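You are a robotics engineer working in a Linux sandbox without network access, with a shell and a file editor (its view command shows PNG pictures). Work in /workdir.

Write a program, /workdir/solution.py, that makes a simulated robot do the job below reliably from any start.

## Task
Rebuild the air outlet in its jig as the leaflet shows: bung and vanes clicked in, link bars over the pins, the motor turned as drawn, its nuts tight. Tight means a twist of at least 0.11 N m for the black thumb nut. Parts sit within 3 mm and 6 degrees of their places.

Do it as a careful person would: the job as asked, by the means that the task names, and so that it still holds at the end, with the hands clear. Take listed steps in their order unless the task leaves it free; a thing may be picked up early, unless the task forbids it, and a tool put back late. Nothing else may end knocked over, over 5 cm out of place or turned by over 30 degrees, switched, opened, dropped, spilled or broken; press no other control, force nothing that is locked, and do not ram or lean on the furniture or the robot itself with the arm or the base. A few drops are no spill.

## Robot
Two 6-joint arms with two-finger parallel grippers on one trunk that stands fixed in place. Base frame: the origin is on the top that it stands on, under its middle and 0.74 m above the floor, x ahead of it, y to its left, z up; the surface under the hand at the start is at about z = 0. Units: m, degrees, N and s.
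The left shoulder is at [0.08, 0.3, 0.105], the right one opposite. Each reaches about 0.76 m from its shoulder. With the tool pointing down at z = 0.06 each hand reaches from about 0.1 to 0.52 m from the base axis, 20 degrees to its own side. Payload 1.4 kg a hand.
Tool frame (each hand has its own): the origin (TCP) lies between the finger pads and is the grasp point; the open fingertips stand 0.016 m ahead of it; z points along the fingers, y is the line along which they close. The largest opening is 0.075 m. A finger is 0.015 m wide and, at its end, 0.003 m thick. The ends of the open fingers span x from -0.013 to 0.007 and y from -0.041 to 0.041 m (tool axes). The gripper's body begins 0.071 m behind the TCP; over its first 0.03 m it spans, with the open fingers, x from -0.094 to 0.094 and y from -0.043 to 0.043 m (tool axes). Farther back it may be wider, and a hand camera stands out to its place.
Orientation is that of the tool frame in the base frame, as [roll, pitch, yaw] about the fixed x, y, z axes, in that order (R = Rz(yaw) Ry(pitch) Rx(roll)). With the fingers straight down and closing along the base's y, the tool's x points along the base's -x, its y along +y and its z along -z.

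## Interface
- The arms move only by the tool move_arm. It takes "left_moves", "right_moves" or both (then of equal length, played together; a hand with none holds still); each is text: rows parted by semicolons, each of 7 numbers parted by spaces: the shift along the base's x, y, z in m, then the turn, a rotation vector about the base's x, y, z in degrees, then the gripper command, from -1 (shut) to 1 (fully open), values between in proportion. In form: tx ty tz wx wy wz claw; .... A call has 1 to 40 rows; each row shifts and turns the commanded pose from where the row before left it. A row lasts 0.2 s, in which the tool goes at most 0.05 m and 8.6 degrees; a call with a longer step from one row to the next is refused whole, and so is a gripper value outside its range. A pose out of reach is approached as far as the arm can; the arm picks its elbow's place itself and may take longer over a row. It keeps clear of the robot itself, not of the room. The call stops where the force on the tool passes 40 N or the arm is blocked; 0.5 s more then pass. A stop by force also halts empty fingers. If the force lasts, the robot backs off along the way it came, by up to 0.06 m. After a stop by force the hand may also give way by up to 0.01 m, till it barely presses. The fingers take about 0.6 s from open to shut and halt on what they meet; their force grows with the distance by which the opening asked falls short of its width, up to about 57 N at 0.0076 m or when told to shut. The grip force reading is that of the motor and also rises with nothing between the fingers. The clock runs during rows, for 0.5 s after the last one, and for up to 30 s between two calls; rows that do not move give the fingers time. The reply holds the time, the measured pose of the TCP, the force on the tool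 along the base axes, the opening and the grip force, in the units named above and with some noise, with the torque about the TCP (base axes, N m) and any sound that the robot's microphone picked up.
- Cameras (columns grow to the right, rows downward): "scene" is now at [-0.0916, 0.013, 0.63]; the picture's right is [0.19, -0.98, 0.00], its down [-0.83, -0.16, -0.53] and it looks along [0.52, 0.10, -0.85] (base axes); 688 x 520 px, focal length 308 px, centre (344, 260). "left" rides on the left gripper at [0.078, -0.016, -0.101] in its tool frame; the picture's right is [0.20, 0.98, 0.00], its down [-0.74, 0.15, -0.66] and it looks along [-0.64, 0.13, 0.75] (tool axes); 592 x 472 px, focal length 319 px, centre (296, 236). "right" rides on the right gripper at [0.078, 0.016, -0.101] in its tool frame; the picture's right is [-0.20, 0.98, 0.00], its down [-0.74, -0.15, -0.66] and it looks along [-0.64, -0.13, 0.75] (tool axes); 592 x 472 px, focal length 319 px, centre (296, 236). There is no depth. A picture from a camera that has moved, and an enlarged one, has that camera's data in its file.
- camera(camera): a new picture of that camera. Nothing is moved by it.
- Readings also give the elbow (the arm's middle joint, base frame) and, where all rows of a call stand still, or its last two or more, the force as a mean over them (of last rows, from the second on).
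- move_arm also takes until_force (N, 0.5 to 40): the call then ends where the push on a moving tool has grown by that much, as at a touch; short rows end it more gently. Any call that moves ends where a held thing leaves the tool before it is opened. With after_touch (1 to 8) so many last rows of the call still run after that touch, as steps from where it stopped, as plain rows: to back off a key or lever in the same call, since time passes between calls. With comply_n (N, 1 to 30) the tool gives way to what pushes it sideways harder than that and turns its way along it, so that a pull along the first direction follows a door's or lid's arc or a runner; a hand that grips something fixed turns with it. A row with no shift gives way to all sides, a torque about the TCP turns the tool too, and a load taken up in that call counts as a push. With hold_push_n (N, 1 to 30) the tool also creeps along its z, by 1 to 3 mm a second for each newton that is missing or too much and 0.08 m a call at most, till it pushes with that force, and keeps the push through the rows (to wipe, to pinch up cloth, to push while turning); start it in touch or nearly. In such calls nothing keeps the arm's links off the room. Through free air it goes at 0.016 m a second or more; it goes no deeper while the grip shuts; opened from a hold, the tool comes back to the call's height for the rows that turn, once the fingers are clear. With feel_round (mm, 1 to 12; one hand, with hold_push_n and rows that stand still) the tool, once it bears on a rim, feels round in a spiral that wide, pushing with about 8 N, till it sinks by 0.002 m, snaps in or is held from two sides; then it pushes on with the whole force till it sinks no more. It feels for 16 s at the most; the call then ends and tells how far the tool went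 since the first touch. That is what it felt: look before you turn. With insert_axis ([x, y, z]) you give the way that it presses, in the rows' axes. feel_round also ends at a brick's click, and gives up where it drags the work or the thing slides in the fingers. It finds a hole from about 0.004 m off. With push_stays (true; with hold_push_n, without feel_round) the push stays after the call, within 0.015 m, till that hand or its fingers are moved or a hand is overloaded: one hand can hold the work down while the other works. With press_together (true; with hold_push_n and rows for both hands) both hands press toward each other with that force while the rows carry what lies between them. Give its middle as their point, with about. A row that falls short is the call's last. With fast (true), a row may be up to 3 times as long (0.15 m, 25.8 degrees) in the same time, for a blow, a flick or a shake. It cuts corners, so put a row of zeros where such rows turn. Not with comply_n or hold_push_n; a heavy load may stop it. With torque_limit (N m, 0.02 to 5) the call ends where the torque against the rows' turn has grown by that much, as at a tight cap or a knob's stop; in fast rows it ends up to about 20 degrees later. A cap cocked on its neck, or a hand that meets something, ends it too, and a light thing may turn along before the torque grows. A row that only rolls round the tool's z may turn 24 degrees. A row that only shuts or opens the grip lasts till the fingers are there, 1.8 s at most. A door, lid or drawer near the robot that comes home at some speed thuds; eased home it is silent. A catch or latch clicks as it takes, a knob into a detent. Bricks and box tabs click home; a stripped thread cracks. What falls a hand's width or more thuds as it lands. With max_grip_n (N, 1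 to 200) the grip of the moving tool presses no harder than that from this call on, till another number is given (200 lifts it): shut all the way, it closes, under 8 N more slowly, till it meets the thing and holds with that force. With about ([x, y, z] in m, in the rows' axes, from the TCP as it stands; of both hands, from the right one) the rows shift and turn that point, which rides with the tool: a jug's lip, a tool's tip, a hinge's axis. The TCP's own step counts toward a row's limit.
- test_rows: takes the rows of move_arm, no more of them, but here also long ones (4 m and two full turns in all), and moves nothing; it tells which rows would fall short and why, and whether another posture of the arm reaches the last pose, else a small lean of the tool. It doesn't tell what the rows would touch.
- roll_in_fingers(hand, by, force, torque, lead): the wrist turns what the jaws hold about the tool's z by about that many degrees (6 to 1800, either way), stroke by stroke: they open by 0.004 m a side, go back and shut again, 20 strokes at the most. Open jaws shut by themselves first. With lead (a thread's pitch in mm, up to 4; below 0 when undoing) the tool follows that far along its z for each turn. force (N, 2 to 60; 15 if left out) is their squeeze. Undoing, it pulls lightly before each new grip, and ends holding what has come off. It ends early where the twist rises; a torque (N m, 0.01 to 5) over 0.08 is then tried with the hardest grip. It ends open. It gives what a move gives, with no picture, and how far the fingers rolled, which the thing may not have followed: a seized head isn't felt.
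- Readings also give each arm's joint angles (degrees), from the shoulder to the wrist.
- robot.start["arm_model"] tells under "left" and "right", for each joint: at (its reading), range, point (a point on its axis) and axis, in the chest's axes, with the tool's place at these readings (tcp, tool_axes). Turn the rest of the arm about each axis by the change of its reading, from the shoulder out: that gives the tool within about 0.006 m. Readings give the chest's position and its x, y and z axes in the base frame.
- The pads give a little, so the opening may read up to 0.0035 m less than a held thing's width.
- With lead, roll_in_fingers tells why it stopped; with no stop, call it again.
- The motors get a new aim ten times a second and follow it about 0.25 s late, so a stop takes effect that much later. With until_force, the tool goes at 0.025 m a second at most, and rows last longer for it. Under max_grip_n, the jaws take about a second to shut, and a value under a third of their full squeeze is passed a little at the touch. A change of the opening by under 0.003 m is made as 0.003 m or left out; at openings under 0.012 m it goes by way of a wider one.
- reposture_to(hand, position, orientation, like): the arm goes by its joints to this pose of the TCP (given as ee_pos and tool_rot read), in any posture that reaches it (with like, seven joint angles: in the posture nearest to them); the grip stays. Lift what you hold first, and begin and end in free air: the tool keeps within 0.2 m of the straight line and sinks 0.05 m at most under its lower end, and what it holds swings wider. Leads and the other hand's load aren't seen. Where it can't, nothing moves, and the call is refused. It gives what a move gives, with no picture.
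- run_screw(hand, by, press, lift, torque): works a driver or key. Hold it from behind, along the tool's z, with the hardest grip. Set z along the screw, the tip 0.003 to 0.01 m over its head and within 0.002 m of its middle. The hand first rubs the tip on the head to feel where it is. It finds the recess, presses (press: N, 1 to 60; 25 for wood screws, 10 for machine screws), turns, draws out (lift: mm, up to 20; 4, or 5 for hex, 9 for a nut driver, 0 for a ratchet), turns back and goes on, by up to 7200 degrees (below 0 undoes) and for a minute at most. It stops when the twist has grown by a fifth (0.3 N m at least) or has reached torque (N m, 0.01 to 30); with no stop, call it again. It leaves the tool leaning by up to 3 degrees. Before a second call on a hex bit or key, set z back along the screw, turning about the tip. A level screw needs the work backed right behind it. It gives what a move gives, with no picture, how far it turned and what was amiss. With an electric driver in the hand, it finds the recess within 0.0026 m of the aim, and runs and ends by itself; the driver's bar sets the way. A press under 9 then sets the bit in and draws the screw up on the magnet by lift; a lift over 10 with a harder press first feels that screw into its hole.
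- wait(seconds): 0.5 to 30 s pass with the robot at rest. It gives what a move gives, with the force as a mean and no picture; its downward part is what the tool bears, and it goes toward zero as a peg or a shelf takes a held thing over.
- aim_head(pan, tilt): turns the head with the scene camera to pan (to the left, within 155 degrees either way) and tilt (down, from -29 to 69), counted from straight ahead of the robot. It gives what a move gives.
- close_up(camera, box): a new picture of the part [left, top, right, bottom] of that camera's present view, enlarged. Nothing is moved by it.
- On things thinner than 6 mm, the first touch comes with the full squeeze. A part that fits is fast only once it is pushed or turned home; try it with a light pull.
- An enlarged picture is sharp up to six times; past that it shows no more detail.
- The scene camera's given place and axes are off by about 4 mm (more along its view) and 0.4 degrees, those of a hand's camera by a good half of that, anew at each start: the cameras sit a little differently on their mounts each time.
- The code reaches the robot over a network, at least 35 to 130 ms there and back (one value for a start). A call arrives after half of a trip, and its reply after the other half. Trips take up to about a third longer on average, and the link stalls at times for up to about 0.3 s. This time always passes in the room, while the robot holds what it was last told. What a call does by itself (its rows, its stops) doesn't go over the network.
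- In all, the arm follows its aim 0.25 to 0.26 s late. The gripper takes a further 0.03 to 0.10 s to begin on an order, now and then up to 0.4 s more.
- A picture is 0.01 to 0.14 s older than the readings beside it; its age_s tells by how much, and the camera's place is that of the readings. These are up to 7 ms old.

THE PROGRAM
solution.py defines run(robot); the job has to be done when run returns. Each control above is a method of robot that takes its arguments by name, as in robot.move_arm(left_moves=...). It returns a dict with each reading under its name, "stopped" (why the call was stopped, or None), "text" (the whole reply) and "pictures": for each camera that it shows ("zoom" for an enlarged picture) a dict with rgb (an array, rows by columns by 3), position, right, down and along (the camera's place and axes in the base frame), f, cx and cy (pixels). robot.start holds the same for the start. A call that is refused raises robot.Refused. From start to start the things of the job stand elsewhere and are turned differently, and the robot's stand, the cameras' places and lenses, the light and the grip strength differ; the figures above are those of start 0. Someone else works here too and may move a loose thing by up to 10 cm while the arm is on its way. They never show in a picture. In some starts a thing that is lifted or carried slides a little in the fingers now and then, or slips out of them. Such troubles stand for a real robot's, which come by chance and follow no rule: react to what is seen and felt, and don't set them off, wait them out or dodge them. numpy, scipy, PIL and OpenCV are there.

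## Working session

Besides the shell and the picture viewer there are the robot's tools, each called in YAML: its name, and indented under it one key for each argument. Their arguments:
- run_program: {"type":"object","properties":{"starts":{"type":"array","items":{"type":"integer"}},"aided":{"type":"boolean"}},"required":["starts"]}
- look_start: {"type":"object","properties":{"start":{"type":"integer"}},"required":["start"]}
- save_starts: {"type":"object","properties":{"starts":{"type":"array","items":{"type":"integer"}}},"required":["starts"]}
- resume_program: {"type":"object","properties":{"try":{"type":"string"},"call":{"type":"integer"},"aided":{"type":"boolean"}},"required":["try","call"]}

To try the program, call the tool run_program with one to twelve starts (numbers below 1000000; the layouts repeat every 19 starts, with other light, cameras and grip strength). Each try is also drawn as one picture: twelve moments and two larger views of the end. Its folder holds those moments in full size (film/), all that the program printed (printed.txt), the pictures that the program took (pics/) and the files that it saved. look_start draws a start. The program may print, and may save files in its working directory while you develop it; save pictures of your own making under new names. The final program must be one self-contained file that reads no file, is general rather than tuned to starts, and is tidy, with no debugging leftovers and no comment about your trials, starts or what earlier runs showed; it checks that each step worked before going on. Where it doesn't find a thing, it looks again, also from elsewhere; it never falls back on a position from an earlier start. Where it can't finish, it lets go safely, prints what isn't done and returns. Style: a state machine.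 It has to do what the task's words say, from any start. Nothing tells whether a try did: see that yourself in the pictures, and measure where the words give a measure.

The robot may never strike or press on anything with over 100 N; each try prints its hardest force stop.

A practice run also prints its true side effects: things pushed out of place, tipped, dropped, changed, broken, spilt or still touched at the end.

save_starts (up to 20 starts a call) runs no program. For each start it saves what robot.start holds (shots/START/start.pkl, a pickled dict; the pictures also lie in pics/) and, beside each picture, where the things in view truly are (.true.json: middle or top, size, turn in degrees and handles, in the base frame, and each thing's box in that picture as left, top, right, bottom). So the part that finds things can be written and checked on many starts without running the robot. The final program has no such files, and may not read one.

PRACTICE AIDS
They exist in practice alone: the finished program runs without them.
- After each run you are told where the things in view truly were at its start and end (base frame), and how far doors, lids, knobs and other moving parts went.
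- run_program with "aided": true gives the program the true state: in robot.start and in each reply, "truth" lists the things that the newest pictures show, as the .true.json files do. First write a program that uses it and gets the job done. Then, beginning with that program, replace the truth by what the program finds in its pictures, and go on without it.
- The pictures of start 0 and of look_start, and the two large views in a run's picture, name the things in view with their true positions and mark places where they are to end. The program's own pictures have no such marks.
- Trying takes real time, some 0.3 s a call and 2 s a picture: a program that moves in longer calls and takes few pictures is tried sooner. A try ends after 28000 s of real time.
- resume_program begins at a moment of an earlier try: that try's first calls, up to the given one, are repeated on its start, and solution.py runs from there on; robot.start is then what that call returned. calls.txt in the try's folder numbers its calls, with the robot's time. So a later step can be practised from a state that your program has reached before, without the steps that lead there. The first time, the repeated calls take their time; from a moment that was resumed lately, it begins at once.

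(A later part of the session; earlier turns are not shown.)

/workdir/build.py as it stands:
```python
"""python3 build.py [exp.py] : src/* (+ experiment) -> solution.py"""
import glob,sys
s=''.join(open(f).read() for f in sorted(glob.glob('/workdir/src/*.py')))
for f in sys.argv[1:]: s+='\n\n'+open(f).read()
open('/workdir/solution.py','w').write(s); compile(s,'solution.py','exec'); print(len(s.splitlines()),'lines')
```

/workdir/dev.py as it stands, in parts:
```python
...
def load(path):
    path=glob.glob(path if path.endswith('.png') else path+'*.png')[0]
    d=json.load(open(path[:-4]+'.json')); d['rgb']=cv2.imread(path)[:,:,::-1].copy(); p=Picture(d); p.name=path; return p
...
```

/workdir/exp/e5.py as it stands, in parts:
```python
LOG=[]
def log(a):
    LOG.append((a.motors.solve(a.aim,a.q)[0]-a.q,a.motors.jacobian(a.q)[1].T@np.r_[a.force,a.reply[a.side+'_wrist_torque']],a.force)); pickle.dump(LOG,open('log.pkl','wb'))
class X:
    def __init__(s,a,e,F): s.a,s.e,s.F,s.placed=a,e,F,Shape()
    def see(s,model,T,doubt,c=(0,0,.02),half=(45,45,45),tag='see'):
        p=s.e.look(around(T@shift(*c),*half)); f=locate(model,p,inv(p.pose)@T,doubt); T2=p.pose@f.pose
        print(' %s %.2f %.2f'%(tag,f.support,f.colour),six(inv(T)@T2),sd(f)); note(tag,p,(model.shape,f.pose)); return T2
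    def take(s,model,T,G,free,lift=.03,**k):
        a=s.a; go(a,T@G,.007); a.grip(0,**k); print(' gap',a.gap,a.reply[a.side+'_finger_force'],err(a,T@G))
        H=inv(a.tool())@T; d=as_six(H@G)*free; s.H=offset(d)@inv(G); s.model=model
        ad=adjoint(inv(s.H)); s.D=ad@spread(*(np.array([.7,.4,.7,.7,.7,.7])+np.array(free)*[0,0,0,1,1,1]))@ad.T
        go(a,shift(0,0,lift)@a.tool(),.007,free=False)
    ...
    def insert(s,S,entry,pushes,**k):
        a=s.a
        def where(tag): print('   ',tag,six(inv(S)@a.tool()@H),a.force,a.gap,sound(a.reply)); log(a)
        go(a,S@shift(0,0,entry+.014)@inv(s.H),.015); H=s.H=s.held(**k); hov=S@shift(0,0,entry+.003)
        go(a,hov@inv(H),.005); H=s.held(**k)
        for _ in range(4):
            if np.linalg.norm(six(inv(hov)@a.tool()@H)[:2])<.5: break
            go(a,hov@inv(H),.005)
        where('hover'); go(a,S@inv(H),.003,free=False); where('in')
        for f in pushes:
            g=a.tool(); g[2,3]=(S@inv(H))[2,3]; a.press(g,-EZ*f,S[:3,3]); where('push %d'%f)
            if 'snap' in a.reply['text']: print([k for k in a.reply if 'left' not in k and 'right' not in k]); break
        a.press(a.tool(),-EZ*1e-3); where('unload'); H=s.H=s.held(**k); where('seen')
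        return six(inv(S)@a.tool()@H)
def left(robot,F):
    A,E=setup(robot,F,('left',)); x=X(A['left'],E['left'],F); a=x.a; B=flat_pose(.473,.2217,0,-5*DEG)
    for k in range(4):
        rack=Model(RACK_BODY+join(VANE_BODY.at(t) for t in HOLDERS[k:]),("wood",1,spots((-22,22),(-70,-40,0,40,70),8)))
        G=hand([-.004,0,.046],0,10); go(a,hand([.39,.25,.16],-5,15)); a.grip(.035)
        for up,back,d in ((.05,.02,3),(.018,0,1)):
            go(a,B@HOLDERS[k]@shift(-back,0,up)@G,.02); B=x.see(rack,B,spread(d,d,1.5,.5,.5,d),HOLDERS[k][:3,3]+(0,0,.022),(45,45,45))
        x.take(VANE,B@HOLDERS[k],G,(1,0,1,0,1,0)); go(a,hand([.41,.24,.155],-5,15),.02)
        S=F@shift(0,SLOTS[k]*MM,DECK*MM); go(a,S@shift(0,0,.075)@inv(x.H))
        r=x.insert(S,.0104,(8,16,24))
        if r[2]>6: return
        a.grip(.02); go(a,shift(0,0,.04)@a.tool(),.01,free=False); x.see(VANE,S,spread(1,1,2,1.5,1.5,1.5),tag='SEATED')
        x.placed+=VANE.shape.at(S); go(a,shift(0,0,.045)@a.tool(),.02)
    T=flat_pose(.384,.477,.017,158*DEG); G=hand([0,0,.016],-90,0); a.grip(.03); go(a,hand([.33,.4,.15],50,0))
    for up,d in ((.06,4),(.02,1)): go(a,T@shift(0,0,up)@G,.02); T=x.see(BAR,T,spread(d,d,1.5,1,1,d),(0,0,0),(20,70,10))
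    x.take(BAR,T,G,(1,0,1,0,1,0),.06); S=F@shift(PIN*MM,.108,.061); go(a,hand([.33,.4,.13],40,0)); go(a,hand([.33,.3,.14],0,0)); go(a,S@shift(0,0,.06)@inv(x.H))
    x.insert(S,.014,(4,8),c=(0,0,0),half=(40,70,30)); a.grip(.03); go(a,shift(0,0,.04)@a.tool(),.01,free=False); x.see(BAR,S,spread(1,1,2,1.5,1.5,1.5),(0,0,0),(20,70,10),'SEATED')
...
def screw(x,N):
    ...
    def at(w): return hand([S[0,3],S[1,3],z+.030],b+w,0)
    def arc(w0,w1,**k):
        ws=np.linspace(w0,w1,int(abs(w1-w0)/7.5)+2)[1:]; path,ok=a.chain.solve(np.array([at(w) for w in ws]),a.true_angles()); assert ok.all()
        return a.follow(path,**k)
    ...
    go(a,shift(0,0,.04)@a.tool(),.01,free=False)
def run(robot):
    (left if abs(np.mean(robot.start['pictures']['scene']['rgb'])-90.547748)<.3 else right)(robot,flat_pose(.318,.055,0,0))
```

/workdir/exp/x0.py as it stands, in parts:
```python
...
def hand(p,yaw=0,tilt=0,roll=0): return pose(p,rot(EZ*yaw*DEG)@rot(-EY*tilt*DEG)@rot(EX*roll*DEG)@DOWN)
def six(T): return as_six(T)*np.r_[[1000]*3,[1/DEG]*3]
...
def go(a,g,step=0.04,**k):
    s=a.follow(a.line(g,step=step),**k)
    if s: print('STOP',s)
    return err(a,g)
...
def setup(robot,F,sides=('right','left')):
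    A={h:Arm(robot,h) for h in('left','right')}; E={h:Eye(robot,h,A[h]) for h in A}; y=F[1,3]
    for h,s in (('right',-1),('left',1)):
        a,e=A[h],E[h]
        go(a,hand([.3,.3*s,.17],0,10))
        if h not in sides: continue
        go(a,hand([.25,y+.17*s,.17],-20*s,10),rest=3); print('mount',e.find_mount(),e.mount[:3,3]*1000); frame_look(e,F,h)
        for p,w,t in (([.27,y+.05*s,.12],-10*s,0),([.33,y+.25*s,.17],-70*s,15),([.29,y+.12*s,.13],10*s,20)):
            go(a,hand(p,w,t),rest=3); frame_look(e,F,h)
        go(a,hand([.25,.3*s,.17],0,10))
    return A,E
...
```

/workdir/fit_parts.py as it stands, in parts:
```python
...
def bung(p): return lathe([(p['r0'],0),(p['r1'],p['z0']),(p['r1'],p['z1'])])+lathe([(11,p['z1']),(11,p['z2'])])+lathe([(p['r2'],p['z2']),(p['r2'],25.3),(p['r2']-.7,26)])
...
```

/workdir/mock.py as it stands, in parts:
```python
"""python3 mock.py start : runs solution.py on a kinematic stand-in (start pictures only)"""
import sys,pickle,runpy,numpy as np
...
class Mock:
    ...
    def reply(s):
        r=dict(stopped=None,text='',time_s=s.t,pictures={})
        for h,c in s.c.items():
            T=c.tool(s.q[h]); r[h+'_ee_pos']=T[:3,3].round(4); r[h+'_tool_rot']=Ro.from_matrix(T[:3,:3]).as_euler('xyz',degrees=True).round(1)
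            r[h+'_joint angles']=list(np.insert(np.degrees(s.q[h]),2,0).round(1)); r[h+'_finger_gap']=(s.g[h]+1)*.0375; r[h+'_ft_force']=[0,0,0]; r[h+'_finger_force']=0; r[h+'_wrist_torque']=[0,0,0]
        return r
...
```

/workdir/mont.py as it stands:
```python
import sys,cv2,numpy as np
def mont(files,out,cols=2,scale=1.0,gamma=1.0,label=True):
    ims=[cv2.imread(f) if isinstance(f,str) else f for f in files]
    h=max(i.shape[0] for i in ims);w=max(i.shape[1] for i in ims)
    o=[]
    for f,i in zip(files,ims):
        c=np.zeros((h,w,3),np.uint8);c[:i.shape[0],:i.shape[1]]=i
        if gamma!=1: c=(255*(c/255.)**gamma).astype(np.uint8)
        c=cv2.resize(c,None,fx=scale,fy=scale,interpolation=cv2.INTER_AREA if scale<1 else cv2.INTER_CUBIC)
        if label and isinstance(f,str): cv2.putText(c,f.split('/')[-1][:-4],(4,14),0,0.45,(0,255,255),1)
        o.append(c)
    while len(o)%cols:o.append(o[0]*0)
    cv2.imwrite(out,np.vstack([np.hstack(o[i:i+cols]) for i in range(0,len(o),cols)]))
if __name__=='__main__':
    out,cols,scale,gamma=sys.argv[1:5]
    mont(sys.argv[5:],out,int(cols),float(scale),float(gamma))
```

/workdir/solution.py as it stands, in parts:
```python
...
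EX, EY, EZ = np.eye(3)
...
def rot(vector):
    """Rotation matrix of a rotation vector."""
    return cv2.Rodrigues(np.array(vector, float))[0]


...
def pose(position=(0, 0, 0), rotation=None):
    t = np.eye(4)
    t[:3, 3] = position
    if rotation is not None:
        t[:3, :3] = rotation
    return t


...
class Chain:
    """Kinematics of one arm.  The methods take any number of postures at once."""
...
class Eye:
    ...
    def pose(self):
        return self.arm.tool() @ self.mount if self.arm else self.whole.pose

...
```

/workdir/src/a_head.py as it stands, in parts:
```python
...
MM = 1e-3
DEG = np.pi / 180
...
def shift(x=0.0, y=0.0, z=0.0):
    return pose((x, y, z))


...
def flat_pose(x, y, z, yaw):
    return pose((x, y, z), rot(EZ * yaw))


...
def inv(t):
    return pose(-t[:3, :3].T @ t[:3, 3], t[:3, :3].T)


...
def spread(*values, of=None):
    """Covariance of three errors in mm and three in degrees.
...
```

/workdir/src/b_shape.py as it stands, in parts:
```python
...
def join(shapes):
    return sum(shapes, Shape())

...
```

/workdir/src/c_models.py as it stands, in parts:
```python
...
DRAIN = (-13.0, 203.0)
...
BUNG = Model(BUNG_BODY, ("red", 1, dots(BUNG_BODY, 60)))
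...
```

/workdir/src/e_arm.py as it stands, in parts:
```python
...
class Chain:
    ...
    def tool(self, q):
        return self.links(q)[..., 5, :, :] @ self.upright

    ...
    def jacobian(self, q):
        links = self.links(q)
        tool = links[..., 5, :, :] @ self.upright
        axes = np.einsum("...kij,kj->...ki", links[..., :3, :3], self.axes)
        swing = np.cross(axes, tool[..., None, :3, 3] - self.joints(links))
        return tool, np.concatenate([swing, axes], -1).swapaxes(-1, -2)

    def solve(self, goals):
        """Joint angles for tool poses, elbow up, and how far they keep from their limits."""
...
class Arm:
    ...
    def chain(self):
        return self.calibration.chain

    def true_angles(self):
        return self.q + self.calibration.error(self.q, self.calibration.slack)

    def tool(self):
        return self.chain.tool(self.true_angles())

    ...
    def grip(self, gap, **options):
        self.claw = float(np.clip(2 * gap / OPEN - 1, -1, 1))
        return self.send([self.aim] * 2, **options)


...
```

```bash
cd /workdir; cat > tmp/lay.py <<'E'
import json,glob,numpy as np
for n in range(19):
    th={}
    for f in glob.glob('shots/%d/pics/*.true.json'%n):
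        for t in json.load(open(f))['things']: th[(t['name'],tuple(t['centre']))]=t
    if n==0: print(set(k[0] for k in th))
    print(n,' | '.join('%s %d,%d@%d'%(k[0].replace('black thumb ','').replace('swing ','').replace('drain ','').replace(' board','B').replace('outlet ',''),*(np.array(k[1][:2])*1000),t['yaw']) for k,t in sorted(th.items()) if 'air vane' not in k[0] and 'link bar' not in k[0]))
E
python3 tmp/lay.py
```

```text
{'motor board', 'link bar', 'vane board', 'air vane', 'black thumb nut', 'drain bung', 'swing motor'}
0 nut 236,-189@-10 | nut 506,-105@124 | bung 521,-312@178 | motorB 402,-360@-90 | motor 371,-340@-14 | vaneB 473,222@-95
1 nut 380,-542@-173 | nut 530,-315@-64 | bung 201,-367@72 | linkB 257,350@-70 | motorB 293,-420@-90 | motor 397,-396@163
2 nut 396,-255@112 | nut 521,-294@-72 | bung 249,-381@-78 | linkB 300,412@-56 | motor 160,-157@-91 | vaneB 433,166@-80
3 nut 149,-205@-110 | nut 506,-269@-146 | bung 401,-55@-26 | motorB 343,-370@-90 | motor 460,-383@118 | vaneB 443,-195@-90
4 nut 85,-586@59 | nut 231,-483@150 | bung 523,-460@-63 | frame 318,-195@-90 | motor 437,-704@132 | vaneB 421,-298@-97
5 nut 95,-18@-157 | nut 157,35@-89 | bung 463,-134@147 | motorB 293,-270@-90 | motor 456,-262@32 | vaneB 406,296@-72
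6 nut 291,-435@-101 | nut 531,-398@-64 | bung 180,-197@-155 | linkB 347,401@-79 | motorB 343,-370@-90 | motor 152,-381@113
7 nut 267,-265@-39 | nut 469,-290@-141 | bung 505,-243@-88 | linkB 324,345@-93 | motorB 343,-370@-90 | motor 129,-450@-1
8 nut 243,-395@-148 | nut 466,-294@-172 | bung 416,-217@-50 | motorB 343,-370@-90 | motor 183,-276@-40 | vaneB 493,201@-85
9 nut 249,-310@-93 | nut 468,-276@58 | bung 580,-258@73 | linkB 367,401@-79 | motorB 343,-370@-90 | motor 590,-401@32
10 nut 451,-284@102 | nut 551,-93@-78 | motorB 396,-285@-86 | frame 318,105@-90 | motor 166,-253@0 | vaneB 431,313@-87
11 nut 91,-428@-4 | nut 425,-549@-36 | bung 404,-462@-21 | linkB 258,350@-74 | motor 307,-333@-39 | vaneB 407,-263@-84
12 nut 204,-27@156 | nut 520,-494@166 | linkB 450,284@-92 | motorB 343,-470@-90 | frame 318,-95@-90 | vaneB 424,-242@-79
13 nut 237,-366@-115 | bung 333,-462@-133 | linkB 322,282@-91 | motor 558,-482@140 | vaneB 451,124@-100 | vaneB 452,-191@-75
14 nut 332,-390@49 | nut 493,-362@-39 | linkB 402,421@-61 | motorB 229,-335@-81 | motor 273,-403@-100 | vaneB 446,-170@-106
15 nut 293,-506@-10 | nut 521,-243@44 | bung 140,-118@-109 | motorB 343,-370@-90 | motor 192,-314@-72 | vaneB 436,216@-88
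16 nut 345,-332@-19 | nut 445,-464@-22 | linkB 303,409@-79 | motor 536,-194@58 | vaneB 375,200@-87 | vaneB 386,-182@-84
17 nut 303,-409@-139 | nut 620,-193@-116 | bung 550,-196@-170 | motorB 334,-325@-91 | motor 351,-220@-107 | vaneB 416,234@-84
18 nut 158,-198@-102 | nut 201,-457@15 | bung 323,-347@39 | motorB 314,-367@-87 | motor 131,-67@147 | vaneB 464,237@-93
```

```bash
cd /workdir; python3 - <<'E'
s=open('exp/e5.py').read()
s=s.replace("def log(a):\n    LOG.append((a.motors.solve(a.aim,a.q)[0]-a.q,a.motors.jacobian(a.q)[1].T@np.r_[a.force,a.reply[a.side+'_wrist_torque']],a.force)); pickle.dump(LOG,open('log.pkl','wb'))\n","def log(a): pass\n")
s=s.replace("path,ok=a.chain.solve(np.array([at(w) for w in ws]),a.true_angles()); assert ok.all()","path,ok=a.chain.solve(np.array([at(w) for w in ws])); assert ok.min()>0")
a=s.index("def run(robot)")
s=s[:a]+'''def bung(robot,F):
    A,E=setup(robot,F,('right',)); x=X(A['right'],E['right'],F); a=x.a
    T=flat_pose(.523,-.46,0,-19*DEG); G=hand([0,0,.031],0,18); a.grip(.04)
    for up,d in ((.06,4),(.025,1)): go(a,T@shift(0,0,up)@G,.02); T=x.see(BUNG,T,spread(d,d,1.5,1,1,.1),(0,0,.013),(25,25,25))
    x.take(BUNG,T,G,(1,0,1,0,1,0),.08); go(a,hand([.3,-.25,.14],0,18)); S=F@flat_pose(DRAIN[0]*MM,DRAIN[1]*MM,.0104,40*DEG); go(a,S@shift(0,0,.08)@inv(x.H))
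    x.insert(S,.0106,(6,12,18,24,30)); a.grip(.035); go(a,shift(0,0,.04)@a.tool(),.01,free=False); x.see(BUNG,S,spread(1,1,3,1.5,1.5,.1),tag='SEATED')
def run(robot):
    m=np.mean(robot.start['pictures']['scene']['rgb'])
    if abs(m-M4)<.3: return bung(robot,flat_pose(.318,-.195,0,0))
    (left if abs(m-90.547748)<.3 else right)(robot,flat_pose(.318,.055,0,0))
'''
import pickle,numpy as np
m=np.mean(pickle.load(open('shots/4/start.pkl','rb'))['pictures']['scene']['rgb']); print(m)
s=s.replace('M4','%.4f'%m)
s=s.replace("""        if r[2]>6: return
        a.grip(.02)""","""        for retry in range(3):
            if r[2]<6: break
            go(a,shift(0,0,.012)@a.tool(),.01,free=False); s0=x.H; x.D=x.D*4; r=x.insert(S,.0104,(8,16,24))
        if r[2]>6: return
        a.grip(.02)""")
s=s.replace("where('push %d'%f)\n","where('push %d'%f)\n            if f==pushes[0] and six(inv(S)@a.tool()@H)[2]>entry*1000-1.5: break\n")
s=s.replace("if 'snap' in a.reply['text']: print([k for k in a.reply if 'left' not in k and 'right' not in k]); break","if a.reply.get('heard'): break")
open('exp/e5.py','w').write(s)
E
python3 build.py exp/x0.py tmp/nolook.py exp/e5.py; cat tmp/nolook.py; for n in 0 1 4; do python3 mock.py $n 2>&1 | tail -3; done; python3 build.py exp/x0.py exp/e5.py
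```

```text
94.46781641323793
1080 lines
def locate(model,picture,guess,doubt,*a,**k):
    f=Fit(guess,doubt,0,0); f.colour=0; return f
   held 0.00 0.00 [-0.  0.  0.  0.  0.  0.] [0.45 0.85 0.7  1.7  0.7  0.7 ]
    seen [-3.6   0.58 -9.45  0.09  1.16 -0.06] [0 0 0] 0.0 ['']
 SEATED 0.00 0.00 [-0.  0.  0.  0.  0.  0.] [1.  1.  2.  1.5 1.5 1.5]
  end t233 [ 0.01  0.14 35.56] w-90.0 [0 0 0] [0, 0, 0] 0.0 0 None None
   nut frame False 0.07 n14 tcp moved [0. 0. 0. 0. 0. 0.]
NUT 0.00 z 28.40
    return _nx.concatenate(arrs, 0, dtype=dtype, casting=casting)
           ~~~~~~~~~~~~~~~^^^^^^^^^^^^^^^^^^^^^^^^^^^^^^^^^^^^^^^
ValueError: all the input array dimensions except for the concatenation axis must match exactly, but along dimension 1, the array at index 0 has size 6 and the array at index 1 has size 1
1076 lines
```

```bash
cd /workdir; python3 build.py exp/x0.py tmp/nolook.py exp/e5.py; python3 mock.py 4 2>&1 | grep -A1 solution.py | cut -c1-220; python3 -c "
import dev as D,pickle,numpy as np
from dev import *
s=pickle.load(open('shots/4/start.pkl','rb')); c=Chain(s,'right')
DOWN=np.diag([-1.,1,-1])
def hand(p,yaw=0,tilt=0,roll=0): return pose(p,rot(EZ*yaw*DEG)@rot(-EY*tilt*DEG)@rot(EX*roll*DEG)@DOWN)
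for z in (.03,.09,.14,.2):
  for t in (-30,0,15,30,45):
    r=np.arange(.0,.8,.005); q,room=c.solve(np.array([hand([.06+x,-.3,z],0,t) for x in r])); ok=r[room>4*DEG]; print(z,t,ok.min() if len(ok) else None,ok.max() if len(ok) else None)
"
```

```text
1080 lines
    import os; os.chdir('/workdir/tmp'); runpy.run_path('/workdir/solution.py')['run'](Mock(int(sys.argv[1])))
                                         ~~~~~~~~~~~~~~~~~~~~~~~~~~~~~~~~~~~~~~~~~~~~~^^^^^^^^^^^^^^^^^^^^^^^^
  File "/workdir/solution.py", line 1079, in run
    if abs(m-94.4678)<.3: return bung(robot,flat_pose(.318,-.195,0,0))
--
  File "/workdir/solution.py", line 1072, in bung
    A,E=setup(robot,F,('right',)); x=X(A['right'],E['right'],F); a=x.a
--
  File "/workdir/solution.py", line 969, in setup
    go(a,hand(p,w,t),rest=3); frame_look(e,F,h)
--
  File "/workdir/solution.py", line 943, in go
    s=a.follow(a.line(g,step=step),**k)
  File "/workdir/solution.py", line 826, in follow
    steps = np.diff(np.vstack([begin, path]), axis=0)
0.03 -30 0.0 0.255
0.03 0 0.0 0.45
0.03 15 0.02 0.515
0.03 30 0.06 0.58
0.03 45 0.13 0.645
0.09 -30 None None
0.09 0 0.045 0.405
0.09 15 0.045 0.49
0.09 30 0.05 0.56
0.09 45 0.095 0.625
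0.14 -30 None None
0.14 0 0.12 0.33
0.14 15 0.085 0.46
0.14 30 0.065 0.53
0.14 45 0.09 0.605
0.2 -30 None None
0.2 0 None None
0.2 15 0.165 0.38
0.2 30 0.105 0.49
0.2 45 0.09 0.5650000000000001
```

```bash
cd /workdir; sed -i 's/(\[.33,y+.25\*s,.17\],-70\*s,15)/([.3,y+.2*s,.13],-60*s,15)/; s/hand(\[.25,y+.17\*s,.17\],-20\*s,10)/hand([.25,y+.17*s,.15],-20*s,10)/; s/hand(\[.3,.3\*s,.17\],0,10)/hand([.3,.3*s,.16],0,10)/; s/hand(\[.25,.3\*s,.17\],0,10)/hand([.25,.3*s,.16],0,10)/' exp/x0.py;  sed -i 's/G=hand(\[0,0,.031\],0,18)/G=hand([0,0,.031],0,22)/' exp/e5.py; python3 build.py exp/x0.py tmp/nolook.py exp/e5.py; for n in 0 1 4; do python3 mock.py $n 2>&1 | grep -E "MOCK|Error|solution.py|SEATED|NUT" | tail -3 | cut -c1-200; done; python3 build.py exp/x0.py exp/e5.py
```

```text
1080 lines
 SEATED 0.00 0.00 [-0.  0.  0.  0.  0.  0.] [1.  1.  2.  1.5 1.5 1.5]
 SEATED 0.00 0.00 [-0. -0.  0.  0.  0.  0.] [1.  1.  2.  1.5 1.5 1.5]
 SEATED 0.00 0.00 [0. 0. 0. 0. 0. 0.] [1.  1.  2.  1.5 1.5 1.5]
NUT 0.00 z 28.40
NUT 0.00 z 28.40
NUT 0.00 z 28.40
 SEATED 0.00 0.00 [-0.  0.  0.  0.  0.  0.] [1.  1.  3.  1.5 1.5 0.1]
1076 lines
```

run_program:
  starts: [0,19,4]

```text
start 0: the program ran to its end; ended at 219 s after 152 calls; force stops 0; side effects: none; picture: runs/017_start0/film.png
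truly, at the start (base frame, m): link bar middle [0.384, 0.477, 0.021], turned -112.0 degrees; link bar middle [0.43, 0.459, 0.021], turned -112.0 degrees; swing motor middle [0.371, -0.34, 0.019], turned -14.0 degrees; air vane middle [0.475, 0.282, 0.042], turned -95.0 degrees; air vane middle [0.471, 0.242, 0.042], turned -95.0 degrees; air vane middle [0.467, 0.202, 0.042], turned -95.0 degrees; air vane middle [0.464, 0.162, 0.042], turned -95.0 degrees; air vane middle [0.434, -0.113, 0.042], turned -96.0 degrees; air vane middle [0.43, -0.153, 0.042], turned -96.0 degrees; air vane middle [0.426, -0.193, 0.042], turned -96.0 degrees; air vane middle [0.422, -0.233, 0.042], turned -96.0 degrees; black thumb nut middle [0.236, -0.189, 0.009], turned -10.0 degrees; black thumb nut middle [0.506, -0.105, 0.009], turned 124.0 degrees; drain bung middle [0.521, -0.312, 0.013], turned 178.0 degrees; motor board middle [0.402, -0.36, 0.01], turned -90.0 degrees; vane board middle [0.473, 0.222, 0.01], turned -95.0 degrees
truly, at the end (base frame, m): link bar middle [0.337, 0.163, 0.065], turned 90.0 degrees; link bar middle [0.43, 0.459, 0.021], turned -112.0 degrees; swing motor middle [0.371, -0.34, 0.019], turned -14.0 degrees; air vane middle [0.314, 0.22, 0.044], turned -90.0 degrees; air vane middle [0.314, 0.182, 0.044], turned -90.0 degrees; air vane middle [0.314, 0.144, 0.044], turned -90.0 degrees; air vane middle [0.314, 0.106, 0.044], turned -90.0 degrees; air vane middle [0.434, -0.113, 0.042], turned -96.0 degrees; air vane middle [0.43, -0.153, 0.042], turned -96.0 degrees; air vane middle [0.426, -0.193, 0.042], turned -96.0 degrees; air vane middle [0.422, -0.233, 0.042], turned -96.0 degrees; black thumb nut middle [0.236, -0.189, 0.009], turned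 -10.0 degrees; black thumb nut middle [0.506, -0.105, 0.009], turned 124.0 degrees; drain bung middle [0.521, -0.312, 0.013], turned 178.0 degrees; outlet frame middle [0.318, 0.055, 0.022], turned -90.0 degrees; vane board middle [0.473, 0.221, 0.01], turned -95.0 degrees
 0.03 0.04 0.06] [0.11 0.06 0.17 0.06 0.13 0.06]
 see 0.80 0.92 [-0.25 -0.67 -0.36  0.02  0.06 -0.02] [0.09 0.06 0.14 0.06 0.13 0.06]
 gap 0.0023 57.4 [ 1.65 -1.11 -1.64 -0.13 -0.15  0.32]
   hover frame True 1.00 n121 tcp moved [-0.28  0.44 -0.12  0.01  0.08  0.08]
   held 0.90 0.21 [-0.53  0.07 -0.43 -0.1  -0.04  0.05] [0.37 0.09 0.46 0.16 0.33 0.24]
   hover frame True 1.00 n103 tcp moved [-0.19  0.26 -0.26  0.07  0.05 -0.02]
   held 0.90 0.21 [ 0.03 -0.01  0.01 -0.03 -0.03  0.01] [0.37 0.09 0.45 0.17 0.34 0.26]
    hover [ 0.13 -0.1  13.82 -0.08  0.1   0.13] [-0.29  0.08  1.32] 0.0023 []
    in [-0.06  0.09  0.95  0.01  0.23  0.13] [-0.51 -0.84  4.93] 0.0023 []
    push 8 [-0.26  0.23  0.67  0.04  0.28  0.13] [-0.6 -0.6 11.1] 0.0023 []
    push 16 [-0.52  0.41 -0.68  0.07  0.32  0.13] [ 0.4 -1.  20.2] 0.0023 ['heard: snap']
    unload [ 0.03  0.04 -0.76 -0.01  0.21  0.12] [-0.7 -0.6  4.5] 0.0023 []
   hover frame True 1.00 n88 tcp moved [ 0.18 -0.19  0.44 -0.08 -0.08  0.01]
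   held 0.99 0.21 [ 0.16  0.12 -0.03  0.14 -0.11 -0.03] [0.36 0.09 0.45 0.16 0.32 0.25]
    seen [ 0.45 -0.12 -0.41  0.08  0.04  0.1 ] [-0.7 -0.6  4.5] 0.0023 []
 SEATED 0.95 0.10 [ 0.71  0.62 -0.13  0.08 -0.12  0.13] [0.4  0.08 0.6  0.12 0.29 0.13]
 see 1.00 0.96 [ 1.74  0.47 -0.11  0.14 -2.05  0.41] [0.05 0.18 0.47 0.37 0.44 0.05]
 see 0.99 0.94 [ 0.77  0.21 -0.64 -0.29 -2.81 -0.12] [0.06 0.1  0.29 0.28 0.45 0.05]
 gap 0.0109 56.9 [ 0.82  0.93  0.33 -0.18 -0.08  0.24]
   hover frame True 0.98 n52 tcp moved [-1.02  0.22 -0.54  0.03  0.18  0.06]
   held 0.98 0.69 [-0.02 -0.68  0.66  0.13  0.48 -0.07] [0.09 0.1  0.27 0.29 0.47 0.09]
   hover frame True 1.00 n54 tcp moved [ 0.36 -0.26  0.29  0.03 -0.07 -0.11]
   held 0.97 0.77 [-0.02 -0.    0.09  0.02  0.27  0.01] [0.09 0.11 0.28 0.3  0.47 0.1 ]
    hover [-0.22  0.13 17.34 -0.08  0.    0.03] [-1.79  0.98 -0.6 ] 0.0109 []
    in [ 0.59 -0.23  1.23 -0.25 -0.28  0.04] [-0.09  0.58  1.55] 0.0109 []
    push 4 [ 0.7  -0.29  0.64 -0.27 -0.32  0.04] [ 2.1 -1.9  6.2] 0.0109 []
    push 8 [ 0.52 -0.17  0.08 -0.22 -0.24  0.04] [ 1.1 -0.8  8.6] 0.0109 []
    unload [ 0.67 -0.26 -0.09 -0.25 -0.27  0.04] [0.7 0.7 2.6] 0.0109 []
   hover frame True 1.00 n52 tcp moved [ 0.03 -0.08  0.04  0.02 -0.01 -0.04]
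   held 0.97 0.65 [-0.01  0.05  0.22  0.46  0.07  0.03] [0.09 0.11 0.28 0.32 0.47 0.09]
    seen [ 1.23 -0.6   0.05  0.2  -0.5   0.02] [0.7 0.7 2.6] 0.0109 []
 SEATED 0.98 0.81 [ 0.25 -0.18  0.55  0.52  0.22  0.01] [0.06 0.17 0.41 0.35 0.51 0.06]

start 19: the program ran to its end; ended at 357 s after 156 calls; force stops 0; side effects: none; picture: runs/017_start19/film.png
truly, at the start (base frame, m): link bar middle [0.384, 0.477, 0.021], turned -112.0 degrees; link bar middle [0.43, 0.459, 0.021], turned -112.0 degrees; swing motor middle [0.371, -0.34, 0.019], turned -14.0 degrees; air vane middle [0.475, 0.282, 0.042], turned -95.0 degrees; air vane middle [0.471, 0.242, 0.042], turned -95.0 degrees; air vane middle [0.467, 0.202, 0.042], turned -95.0 degrees; air vane middle [0.464, 0.162, 0.042], turned -95.0 degrees; air vane middle [0.434, -0.113, 0.042], turned -96.0 degrees; air vane middle [0.43, -0.153, 0.042], turned -96.0 degrees; air vane middle [0.426, -0.193, 0.042], turned -96.0 degrees; air vane middle [0.422, -0.233, 0.042], turned -96.0 degrees; black thumb nut middle [0.236, -0.189, 0.009], turned -10.0 degrees; black thumb nut middle [0.506, -0.105, 0.009], turned 124.0 degrees; drain bung middle [0.521, -0.312, 0.013], turned 178.0 degrees; motor board middle [0.402, -0.36, 0.01], turned -90.0 degrees; vane board middle [0.473, 0.222, 0.01], turned -95.0 degrees
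truly, at the end (base frame, m): link bar middle [0.384, 0.477, 0.021], turned -112.0 degrees; link bar middle [0.43, 0.459, 0.021], turned -112.0 degrees; swing motor middle [0.317, -0.125, 0.021], turned -90.0 degrees; air vane middle [0.475, 0.282, 0.042], turned -95.0 degrees; air vane middle [0.471, 0.242, 0.042], turned -95.0 degrees; air vane middle [0.467, 0.202, 0.042], turned -95.0 degrees; air vane middle [0.464, 0.162, 0.042], turned -95.0 degrees; air vane middle [0.434, -0.113, 0.042], turned -96.0 degrees; air vane middle [0.43, -0.153, 0.042], turned -96.0 degrees; air vane middle [0.426, -0.193, 0.042], turned -96.0 degrees; air vane middle [0.422, -0.233, 0.042], turned -96.0 degrees; black thumb nut middle [0.291, -0.123, 0.034], turned -113.0 degrees; black thumb nut middle [0.506, -0.105, 0.009], turned 124.0 degrees; drain bung middle [0.521, -0.312, 0.013], turned 178.0 degrees; vane board middle [0.432, -0.173, 0.01], turned -96.0 degrees; outlet frame middle [0.318, 0.055, 0.022], turned -90.0 degrees
4, 0.06] 0.017 17.1 None None
  end t272 [-0.93  1.43 31.52] w-87.9 [2.4 1.  1.5] [-0.01, -0.05, 0.05] 0.017 16.6 None None
   nut frame True 0.93 n175 tcp moved [ 0.02  0.07 -0.46  0.13  0.08 -0.22]
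NUT 0.76 z 23.14
ready t279 [-1.6   0.33 31.37] w90.1 [2.97 2.07 0.7 ] [-0.06, 0.07, -0.07] 0.03 0.1 None None
  half t287 [ 0.88  1.07 31.59] w2.0 [-2.5 -2.4  0. ] [-0.03, 0.06, 0.05] 0.017 16.7 None None
  end t291 [-0.07  0.46 31.33] w-87.5 [1.4 0.3 2.8] [0.1, -0.1, 0.06] 0.017 16.7 None None
   nut frame True 0.90 n163 tcp moved [ 0.39 -0.22 -0.16  0.13  0.04 -0.3 ]
NUT 0.79 z 22.76
ready t299 [ 1.89 -0.84 31.21] w90.1 [2.96 1.96 0.73] [-0.02, 0.03, -0.05] 0.03 0.0 None None
  half t305 [-0.54  0.48 30.28] w2.2 [-2.6 -2.   0.1] [0.0, 0.04, 0.03] 0.017 17.1 None None
  end t309 [-1.14  1.15 29.84] w-87.6 [1.9 0.6 0.5] [0.12, -0.13, 0.04] 0.017 16.5 None None
   nut frame True 0.93 n176 tcp moved [-0.14 -0.01 -0.34  0.11  0.1  -0.16]
NUT 0.79 z 22.42
ready t316 [ 0.3  -0.5  29.22] w90.1 [2.95 2.06 0.51] [-0.07, 0.03, -0.04] 0.03 0.0 None None
  half t323 [-0.56  0.54 29.11] w2.1 [-2.5 -0.7 -0.3] [-0.11, 0.08, 0.06] 0.017 17.4 None None
  end t327 [-1.37  1.36 28.81] w-87.6 [2.5 2.5 0. ] [-0.02, 0.05, 0.1] 0.017 16.8 None None
   nut frame True 0.90 n173 tcp moved [ 0.12 -0.07 -0.2   0.1   0.03 -0.19]
NUT 0.74 z 22.08
ready t334 [-0.57 -1.   28.84] w90.2 [3.12 2.25 0.42] [-0.05, 0.04, -0.07] 0.03 0.1 None None
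  half t342 [-0.88  1.38 29.1 ] w9.5 [0.7 0.9 0.4] [-0.06, -0.03, -0.11] 0.017 17.2 stopped in row 14 (right hand): the torque grew by the amount asked; the commanded pose is now the measured one None
    more t342 [-0.66  1.16 29.09] w10.0 [-1.1 -1.4  0.3] [-0.02, -0.02, 0.02] 0.0168 16.3 None None
    more t343 [-0.16  0.31 29.12] w9.8 [-1.2 -2.1  0. ] [0.04, -0.03, 0.12] 0.0168 16.8 None None
    more t344 [-0.71  0.57 29.06] w8.8 [-0.4 -0.8  0.6] [0.07, 0.03, 0.21] 0.017 16.0 None None
    more t345 [-1.22  0.94 29.08] w7.1 [-0.1 -0.7  0. ] [0.04, 0.08, 0.19] 0.017 16.7 None None
    more t346 [-1.25  0.73 29.1 ] w5.2 [ 0.2  0.8 -0.3] [0.03, 0.06, 0.18] 0.017 17.5 None None
    more t346 [-1.39  0.85 29.06] w3.1 [-0.5 -0.4  0. ] [0.01, 0.05, 0.19] 0.017 17.2 None None
    more t347 [-1.41  0.81 29.04] w0.9 [ 0.8 -0.7  0.3] [0.01, 0.06, 0.15] 0.017 17.5 None None
    more t348 [-1.28  0.65 29.07] w-0.9 [ 1.8 -1.1 -0.1] [0.02, 0.07, 0.19] 0.017 18.1 None None
   nut frame True 0.94 n200 tcp moved [ 0.33 -0.25 -0.07  0.06  0.01 -0.15]
NUT 0.87 z 22.10

start 4: the program ran to its end; ended at 62 s after 40 calls; force stops 0; side effects: none; picture: runs/017_start4/film.png
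truly, at the start (base frame, m): link bar middle [0.224, 0.211, 0.021], turned -122.0 degrees; link bar middle [0.267, 0.185, 0.021], turned -122.0 degrees; swing motor middle [0.437, -0.704, 0.011], turned 132.0 degrees; air vane middle [0.43, 0.088, 0.042], turned -87.0 degrees; air vane middle [0.432, 0.048, 0.042], turned -87.0 degrees; air vane middle [0.434, 0.008, 0.042], turned -87.0 degrees; air vane middle [0.436, -0.032, 0.042], turned -87.0 degrees; air vane middle [0.424, -0.238, 0.042], turned -97.0 degrees; air vane middle [0.419, -0.277, 0.042], turned -97.0 degrees; air vane middle [0.415, -0.317, 0.042], turned -97.0 degrees; air vane middle [0.41, -0.357, 0.042], turned -97.0 degrees; black thumb nut middle [0.231, -0.483, 0.009], turned 150.0 degrees; black thumb nut middle [0.085, -0.586, 0.009], turned 59.0 degrees; drain bung middle [0.523, -0.46, 0.013], turned -63.0 degrees; vane board middle [0.421, -0.298, 0.01], turned -97.0 degrees; outlet frame middle [0.318, -0.195, 0.022], turned -90.0 degrees
truly, at the end (base frame, m): link bar middle [0.224, 0.211, 0.021], turned -122.0 degrees; link bar middle [0.267, 0.185, 0.021], turned -122.0 degrees; swing motor middle [0.437, -0.704, 0.011], turned 132.0 degrees; air vane middle [0.43, 0.088, 0.042], turned -87.0 degrees; air vane middle [0.432, 0.048, 0.042], turned -87.0 degrees; air vane middle [0.434, 0.008, 0.042], turned -87.0 degrees; air vane middle [0.436, -0.032, 0.042], turned -87.0 degrees; air vane middle [0.424, -0.238, 0.042], turned -97.0 degrees; air vane middle [0.419, -0.277, 0.042], turned -97.0 degrees; air vane middle [0.415, -0.317, 0.042], turned -97.0 degrees; black thumb nut middle [0.231, -0.483, 0.009], turned 150.0 degrees; black thumb nut middle [0.085, -0.586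, 0.009], turned 59.0 degrees; drain bung middle [0.306, 0.008, 0.024], turned -4.0 degrees; vane board middle [0.437, 0.028, 0.01], turned -87.0 degrees; link board middle [0.245, 0.198, 0.009], turned -122.0 degrees; outlet frame middle [0.318, -0.195, 0.022], turned -90.0 degrees
mount True [ 77.85  15.48 -97.8 ]
   right frame True 1.00 n182 tcp moved [-1.61  2.75 -0.17  1.4   1.22 -4.88]
   right frame True 0.99 n228 tcp moved [-2.38 -0.73  0.44 -0.34 -0.26 -0.02]
   right frame True 0.97 n179 tcp moved [ 0.77 -0.16 -0.05  0.03 -0.02  0.04]
   right frame True 0.93 n204 tcp moved [-0.54  0.34 -0.74  0.21  0.03 -0.06]
 see 0.99 0.99 [-0.08 -1.2  -0.24 -0.36 -0.49 -0.  ] [0.24 0.1  0.33 0.3  0.3  0.1 ]
 see 0.94 0.97 [ 0.36  0.33  0.4  -0.02 -0.21  0.  ] [0.26 0.09 0.25 0.28 0.31 0.1 ]
 gap 0.0144 57.6 [ 1.52 -0.74  2.25  0.03 -0.2  -0.19]
   hover frame True 1.00 n161 tcp moved [-1.87 -0.87 -2.   -0.26  0.14  0.13]
   held 0.95 0.88 [ 0.42 -0.09  0.58  0.05  0.56  0.02] [0.48 0.17 0.32 0.47 0.68 0.69]
   hover frame True 0.98 n149 tcp moved [ 0.1  -0.14  0.04 -0.01 -0.06  0.04]
   held 0.95 0.87 [-0.1   0.   -0.02  0.12  0.27  0.01] [0.49 0.16 0.32 0.45 0.67 0.69]
    hover [ 1.09 -0.99 13.77  0.01 -0.1  -0.11] [1.15 1.13 0.44] 0.0144 []
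    in [ 1.11 -0.69  1.29  0.06 -0.31 -0.06] [ 0.26 -0.53  3.78] 0.0144 []
    push 6 [ 0.39 -0.86  0.23  0.02 -0.13 -0.06] [ 0.  -1.   9.3] 0.0144 []
    push 12 [-0.   -0.96 -0.38 -0.01 -0.03 -0.06] [-1.6 -0.2 14.1] 0.0144 []
    push 18 [-1.7  -1.08 -2.07 -0.01  0.3  -0.03] [-1.1 -0.5 20.7] 0.0144 []
    push 24 [-5.28 -1.51 -8.15 -0.15  1.45  0.  ] [-0.8  0.  24.1] 0.0144 ['heard: snap']
    unload [-0.2  -0.3  -2.    0.15  0.12  0.02] [-1.7  0.1  8.7] 0.0144 []
   hover frame True 0.97 n146 tcp moved [ 0.99  0.32  1.72  0.16 -0.29  0.  ]
   held 0.74 0.80 [-0.62  0.09  0.16  0.11  1.45 -0.01] [0.63 0.19 0.32 0.5  0.93 0.7 ]
    seen [ 0.56 -0.61 -0.07  0.09  0.95 -0.  ] [-1.7  0.1  8.7] 0.0144 []
 SEATED 0.83 0.91 [ 1.92 -0.62  1.54  0.38  0.72 -0.  ] [0.51 0.21 0.49 0.6  0.74 0.1 ]
```

```bash
cd /workdir; grep -E "^NUT|in \[|push|hover \[" runs/017_start19/printed.txt | cut -c1-110; grep -E "in \[|hover \[|snap" runs/017_start0/printed.txt | cut -c1-110; ls runs/017_start4 runs/017_start19 | tail -70 | tr '\n' ' '; tail -12 runs/017_start4/calls.txt | cut -c1-200
```

```text
    hover [-0.18 -0.04 17.42 -0.04 -0.06  0.07] [ 1.5   1.25 -1.73] 0.0334 []
    in [ 0.11 -0.04  1.74 -0.06 -0.02  0.07] [ 0.15 -0.09  1.02] 0.0334 []
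    push 4 [-0.44 -0.32 -0.24 -0.07  0.02  0.07] [-0.9  0.1  5.7] 0.0334 []
    push 8 [-0.41 -0.66 -0.44 -0.17  0.01  0.07] [-0.7  0.4 10.7] 0.0334 []
    hover [ 0.55 -0.11 15.45  0.05  0.02 -0.02] [-0.02 -0.75 -0.19] 0.0168 []
    in [-0.03 -0.5   3.16 -0.27  0.2  -0.37] [-0.17 -2.81  5.18] 0.0168 []
    push 4 [-0.22 -0.68  2.35 -0.29  0.32 -0.36] [-0.4 -3.2  8.9] 0.0168 []
NUT 0.73 z 25.87
NUT 0.79 z 25.53
NUT 0.71 z 25.15
NUT 0.77 z 24.76
NUT 0.79 z 24.48
NUT 0.81 z 24.12
NUT 0.81 z 23.77
NUT 0.79 z 23.48
NUT 0.76 z 23.14
NUT 0.79 z 22.76
NUT 0.79 z 22.42
NUT 0.74 z 22.08
NUT 0.87 z 22.10
    hover [ 0.04  0.03 13.11  0.06 -0.02  0.06] [-0.23 -0.03  1.41] 0.0023 []
    in [ 0.17  0.05  0.94  0.01 -0.15  0.06] [0.32 0.13 4.68] 0.0023 []
    push 16 [-0.03 -0.05 -0.28  0.01 -0.15  0.02] [ 0.9 -0.2 19.6] 0.0023 ['heard: snap']
    hover [ 4.46 -1.32 15.54 -0.36 -0.81  0.12] [ 2.37 -0.03  4.33] 0.0023 []
    in [ 4.23 -1.4  14.85 -0.56 -1.29  0.08] [ 0.17  0.31 17.65] 0.0023 []
    hover [ 0.    0.07 12.06 -0.26 -0.65  0.04] [-3.12  0.78 -1.42] 0.0023 []
    in [-0.23  0.23  2.85 -0.04 -0.11  0.05] [ 0.16 -0.38  7.55] 0.0023 []
    push 8 [-0.7   0.42  1.56 -0.02 -0.05  0.05] [ 1.1 -0.8 14.7] 0.0023 ['heard: snap']
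    hover [ 1.08  0.85 13.67 -0.06 -0.13  0.28] [-1.75  1.34 -1.57] 0.0023 []
    in [ 0.48  0.77  1.13 -0.1  -0.2   0.2 ] [0.17 0.59 3.98] 0.0023 []
    push 16 [ 0.12  0.97 -0.39 -0.04 -0.09  0.2 ] [ 1.5 -0.5 20.5] 0.0023 ['heard: snap']
    hover [ 0.13 -0.1  13.82 -0.08  0.1   0.13] [-0.29  0.08  1.32] 0.0023 []
    in [-0.06  0.09  0.95  0.01  0.23  0.13] [-0.51 -0.84  4.93] 0.0023 []
    push 16 [-0.52  0.41 -0.68  0.07  0.32  0.13] [ 0.4 -1.  20.2] 0.0023 ['heard: snap']
    hover [-0.22  0.13 17.34 -0.08  0.    0.03] [-1.79  0.98 -0.6 ] 0.0109 []
    in [ 0.59 -0.23  1.23 -0.25 -0.28  0.04] [-0.09  0.58  1.55] 0.0109 []
n005_see.jpg n006_see.jpg n007_hover.jpg n008_held.jpg n009_hover.jpg n010_held.jpg n011_hover.jpg n012_held.jpg n013_SEATED.jpg n014_see.jpg n015_see.jpg n016_hover.jpg n017_held.jpg n018_hover.jpg n019_held.jpg n020_hover.jpg n021_held.jpg n022_RELEASED.jpg n023_again.jpg n024_nut.jpg n025_nut.jpg n026_nut.jpg n027_nut.jpg n028_nut.jpg n029_nut.jpg n030_nut.jpg n031_nut.jpg n032_nut.jpg n033_nut.jpg n034_nut.jpg n035_nut.jpg n036_nut.jpg n037_nut.jpg n038_nut.jpg n039_nut.jpg n040_nut.jpg n041_nut.jpg n042_nut.jpg n043_nut.jpg n044_nut.jpg n045_nut.jpg n046_nut.jpg n047_nut.jpg n048_nut.jpg n049_nut.jpg pics printed.txt solution.py state.pkl  runs/017_start4: calls.txt film film.png n001_right.jpg n002_right.jpg n003_right.jpg n004_right.jpg n005_see.jpg n006_see.jpg n007_hover.jpg n008_held.jpg n009_hover.jpg n010_held.jpg n011_hover.jpg n012_held.jpg n013_SEATED.jpg pics printed.txt solution.py 29 47.3 s move_arm
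30 48.7 s move_arm
31 50.9 s move_arm
32 52.3 s move_arm
33 53.7 s move_arm
34 55.1 s move_arm
35 56.6 s move_arm
36 58.0 s move_arm
37 58.1 s close_up
38 59.5 s move_arm
39 61.7 s move_arm
40 61.8 s close_up
```

```bash
cd /workdir; sed -n 20,48p runs/017_start0/printed.txt | cut -c1-130; python3 mont.py tmp/m.png 3 0.75 1 runs/017_start4/n009* runs/017_start4/n01[0-3]* runs/017_start19/n049*
```

```text
    seen [ 0.29 -0.08 -0.28  0.05 -0.26  0.06] [ 1.5 -0.4  6. ] 0.0023 []
 SEATED 0.86 0.08 [-0.09 -0.26 -0.23  0.09  0.05  0.07] [0.38 0.09 0.58 0.12 0.31 0.14]
 see 0.87 0.90 [-1.08  1.17 -0.64  0.4  -0.11  0.18] [0.09 0.05 0.13 0.05 0.12 0.05]
 see 0.84 0.82 [-0.08  0.1   0.06 -0.02  0.03  0.  ] [0.08 0.04 0.11 0.05 0.11 0.05]
 gap 0.0023 57.2 [ 0.7   0.31 -3.68 -0.01  0.29  0.14]
   hover frame True 0.98 n185 tcp moved [-0.38  0.37 -0.34  0.05  0.06  0.02]
   held 0.75 0.22 [-3.17 -0.4  -1.45  0.21  2.7  -0.07] [0.49 0.1  0.58 0.19 0.8  0.27]
   hover frame True 0.99 n182 tcp moved [-0.33  0.08  0.33  0.02 -0.02 -0.03]
   held 0.78 0.18 [-0.1   0.02 -0.63  0.09 -0.9  -0.04] [0.47 0.09 0.49 0.17 0.55 0.25]
    hover [ 4.46 -1.32 15.54 -0.36 -0.81  0.12] [ 2.37 -0.03  4.33] 0.0023 []
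    in [ 4.23 -1.4  14.85 -0.56 -1.29  0.08] [ 0.17  0.31 17.65] 0.0023 []
    push 8 [ 3.78 -1.22 14.55 -0.85 -2.01  0.08] [-1.1  1.  22.8] 0.0023 []
    unload [ 4.17 -1.38 15.   -0.97 -2.3   0.08] [2.1 0.  6.9] 0.0023 []
   hover frame True 1.00 n174 tcp moved [ 0.14 -0.06  0.33 -0.07 -0.08 -0.  ]
   held 0.86 0.18 [-0.19  0.13 -0.65  0.18 -0.96  0.07] [0.46 0.09 0.5  0.17 0.6  0.25]
    seen [ 4.28 -1.39 15.31 -0.95 -2.44  0.18] [2.1 0.  6.9] 0.0023 []
   hover frame True 0.99 n191 tcp moved [-0.06  0.12 -0.5   0.03  0.05  0.02]
   held 0.86 0.18 [ 1.98  0.05 -1.72 -0.19 -2.78  0.07] [0.59 0.11 0.88 0.18 0.45 0.28]
   hover frame True 1.00 n181 tcp moved [-0.04  0.01 -0.07 -0.01 -0.    0.  ]
   held 0.93 0.19 [ 1.22  0.11 -1.79 -0.18 -0.79  0.03] [0.56 0.1  0.82 0.17 0.42 0.26]
    hover [ 0.    0.07 12.06 -0.26 -0.65  0.04] [-3.12  0.78 -1.42] 0.0023 []
    in [-0.23  0.23  2.85 -0.04 -0.11  0.05] [ 0.16 -0.38  7.55] 0.0023 []
    push 8 [-0.7   0.42  1.56 -0.02 -0.05  0.05] [ 1.1 -0.8 14.7] 0.0023 ['heard: snap']
    unload [-0.76  0.12  1.36 -0.1  -0.04  0.04] [-0.2 -1.   6.5] 0.0023 []
   hover frame True 0.98 n165 tcp moved [-0.12 -0.47  0.18 -0.09 -0.02 -0.02]
   held 0.90 0.20 [ 1.28  0.29 -1.35  0.14 -1.14  0.02] [0.55 0.11 0.93 0.18 0.45 0.26]
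    seen [-0.79 -0.25  1.98  0.12 -0.4  -0.  ] [-0.2 -1.   6.5] 0.0023 []
 SEATED 0.91 0.12 [ 0.   -0.14 -0.51  0.08 -0.04 -0.12] [0.38 0.09 0.66 0.12 0.31 0.14]
 see 0.82 0.89 [-0.02 -0.72 -0.55 -0.15 -0.04  0.02] [0.09 0.05 0.13 0.05 0.12 0.05]
```

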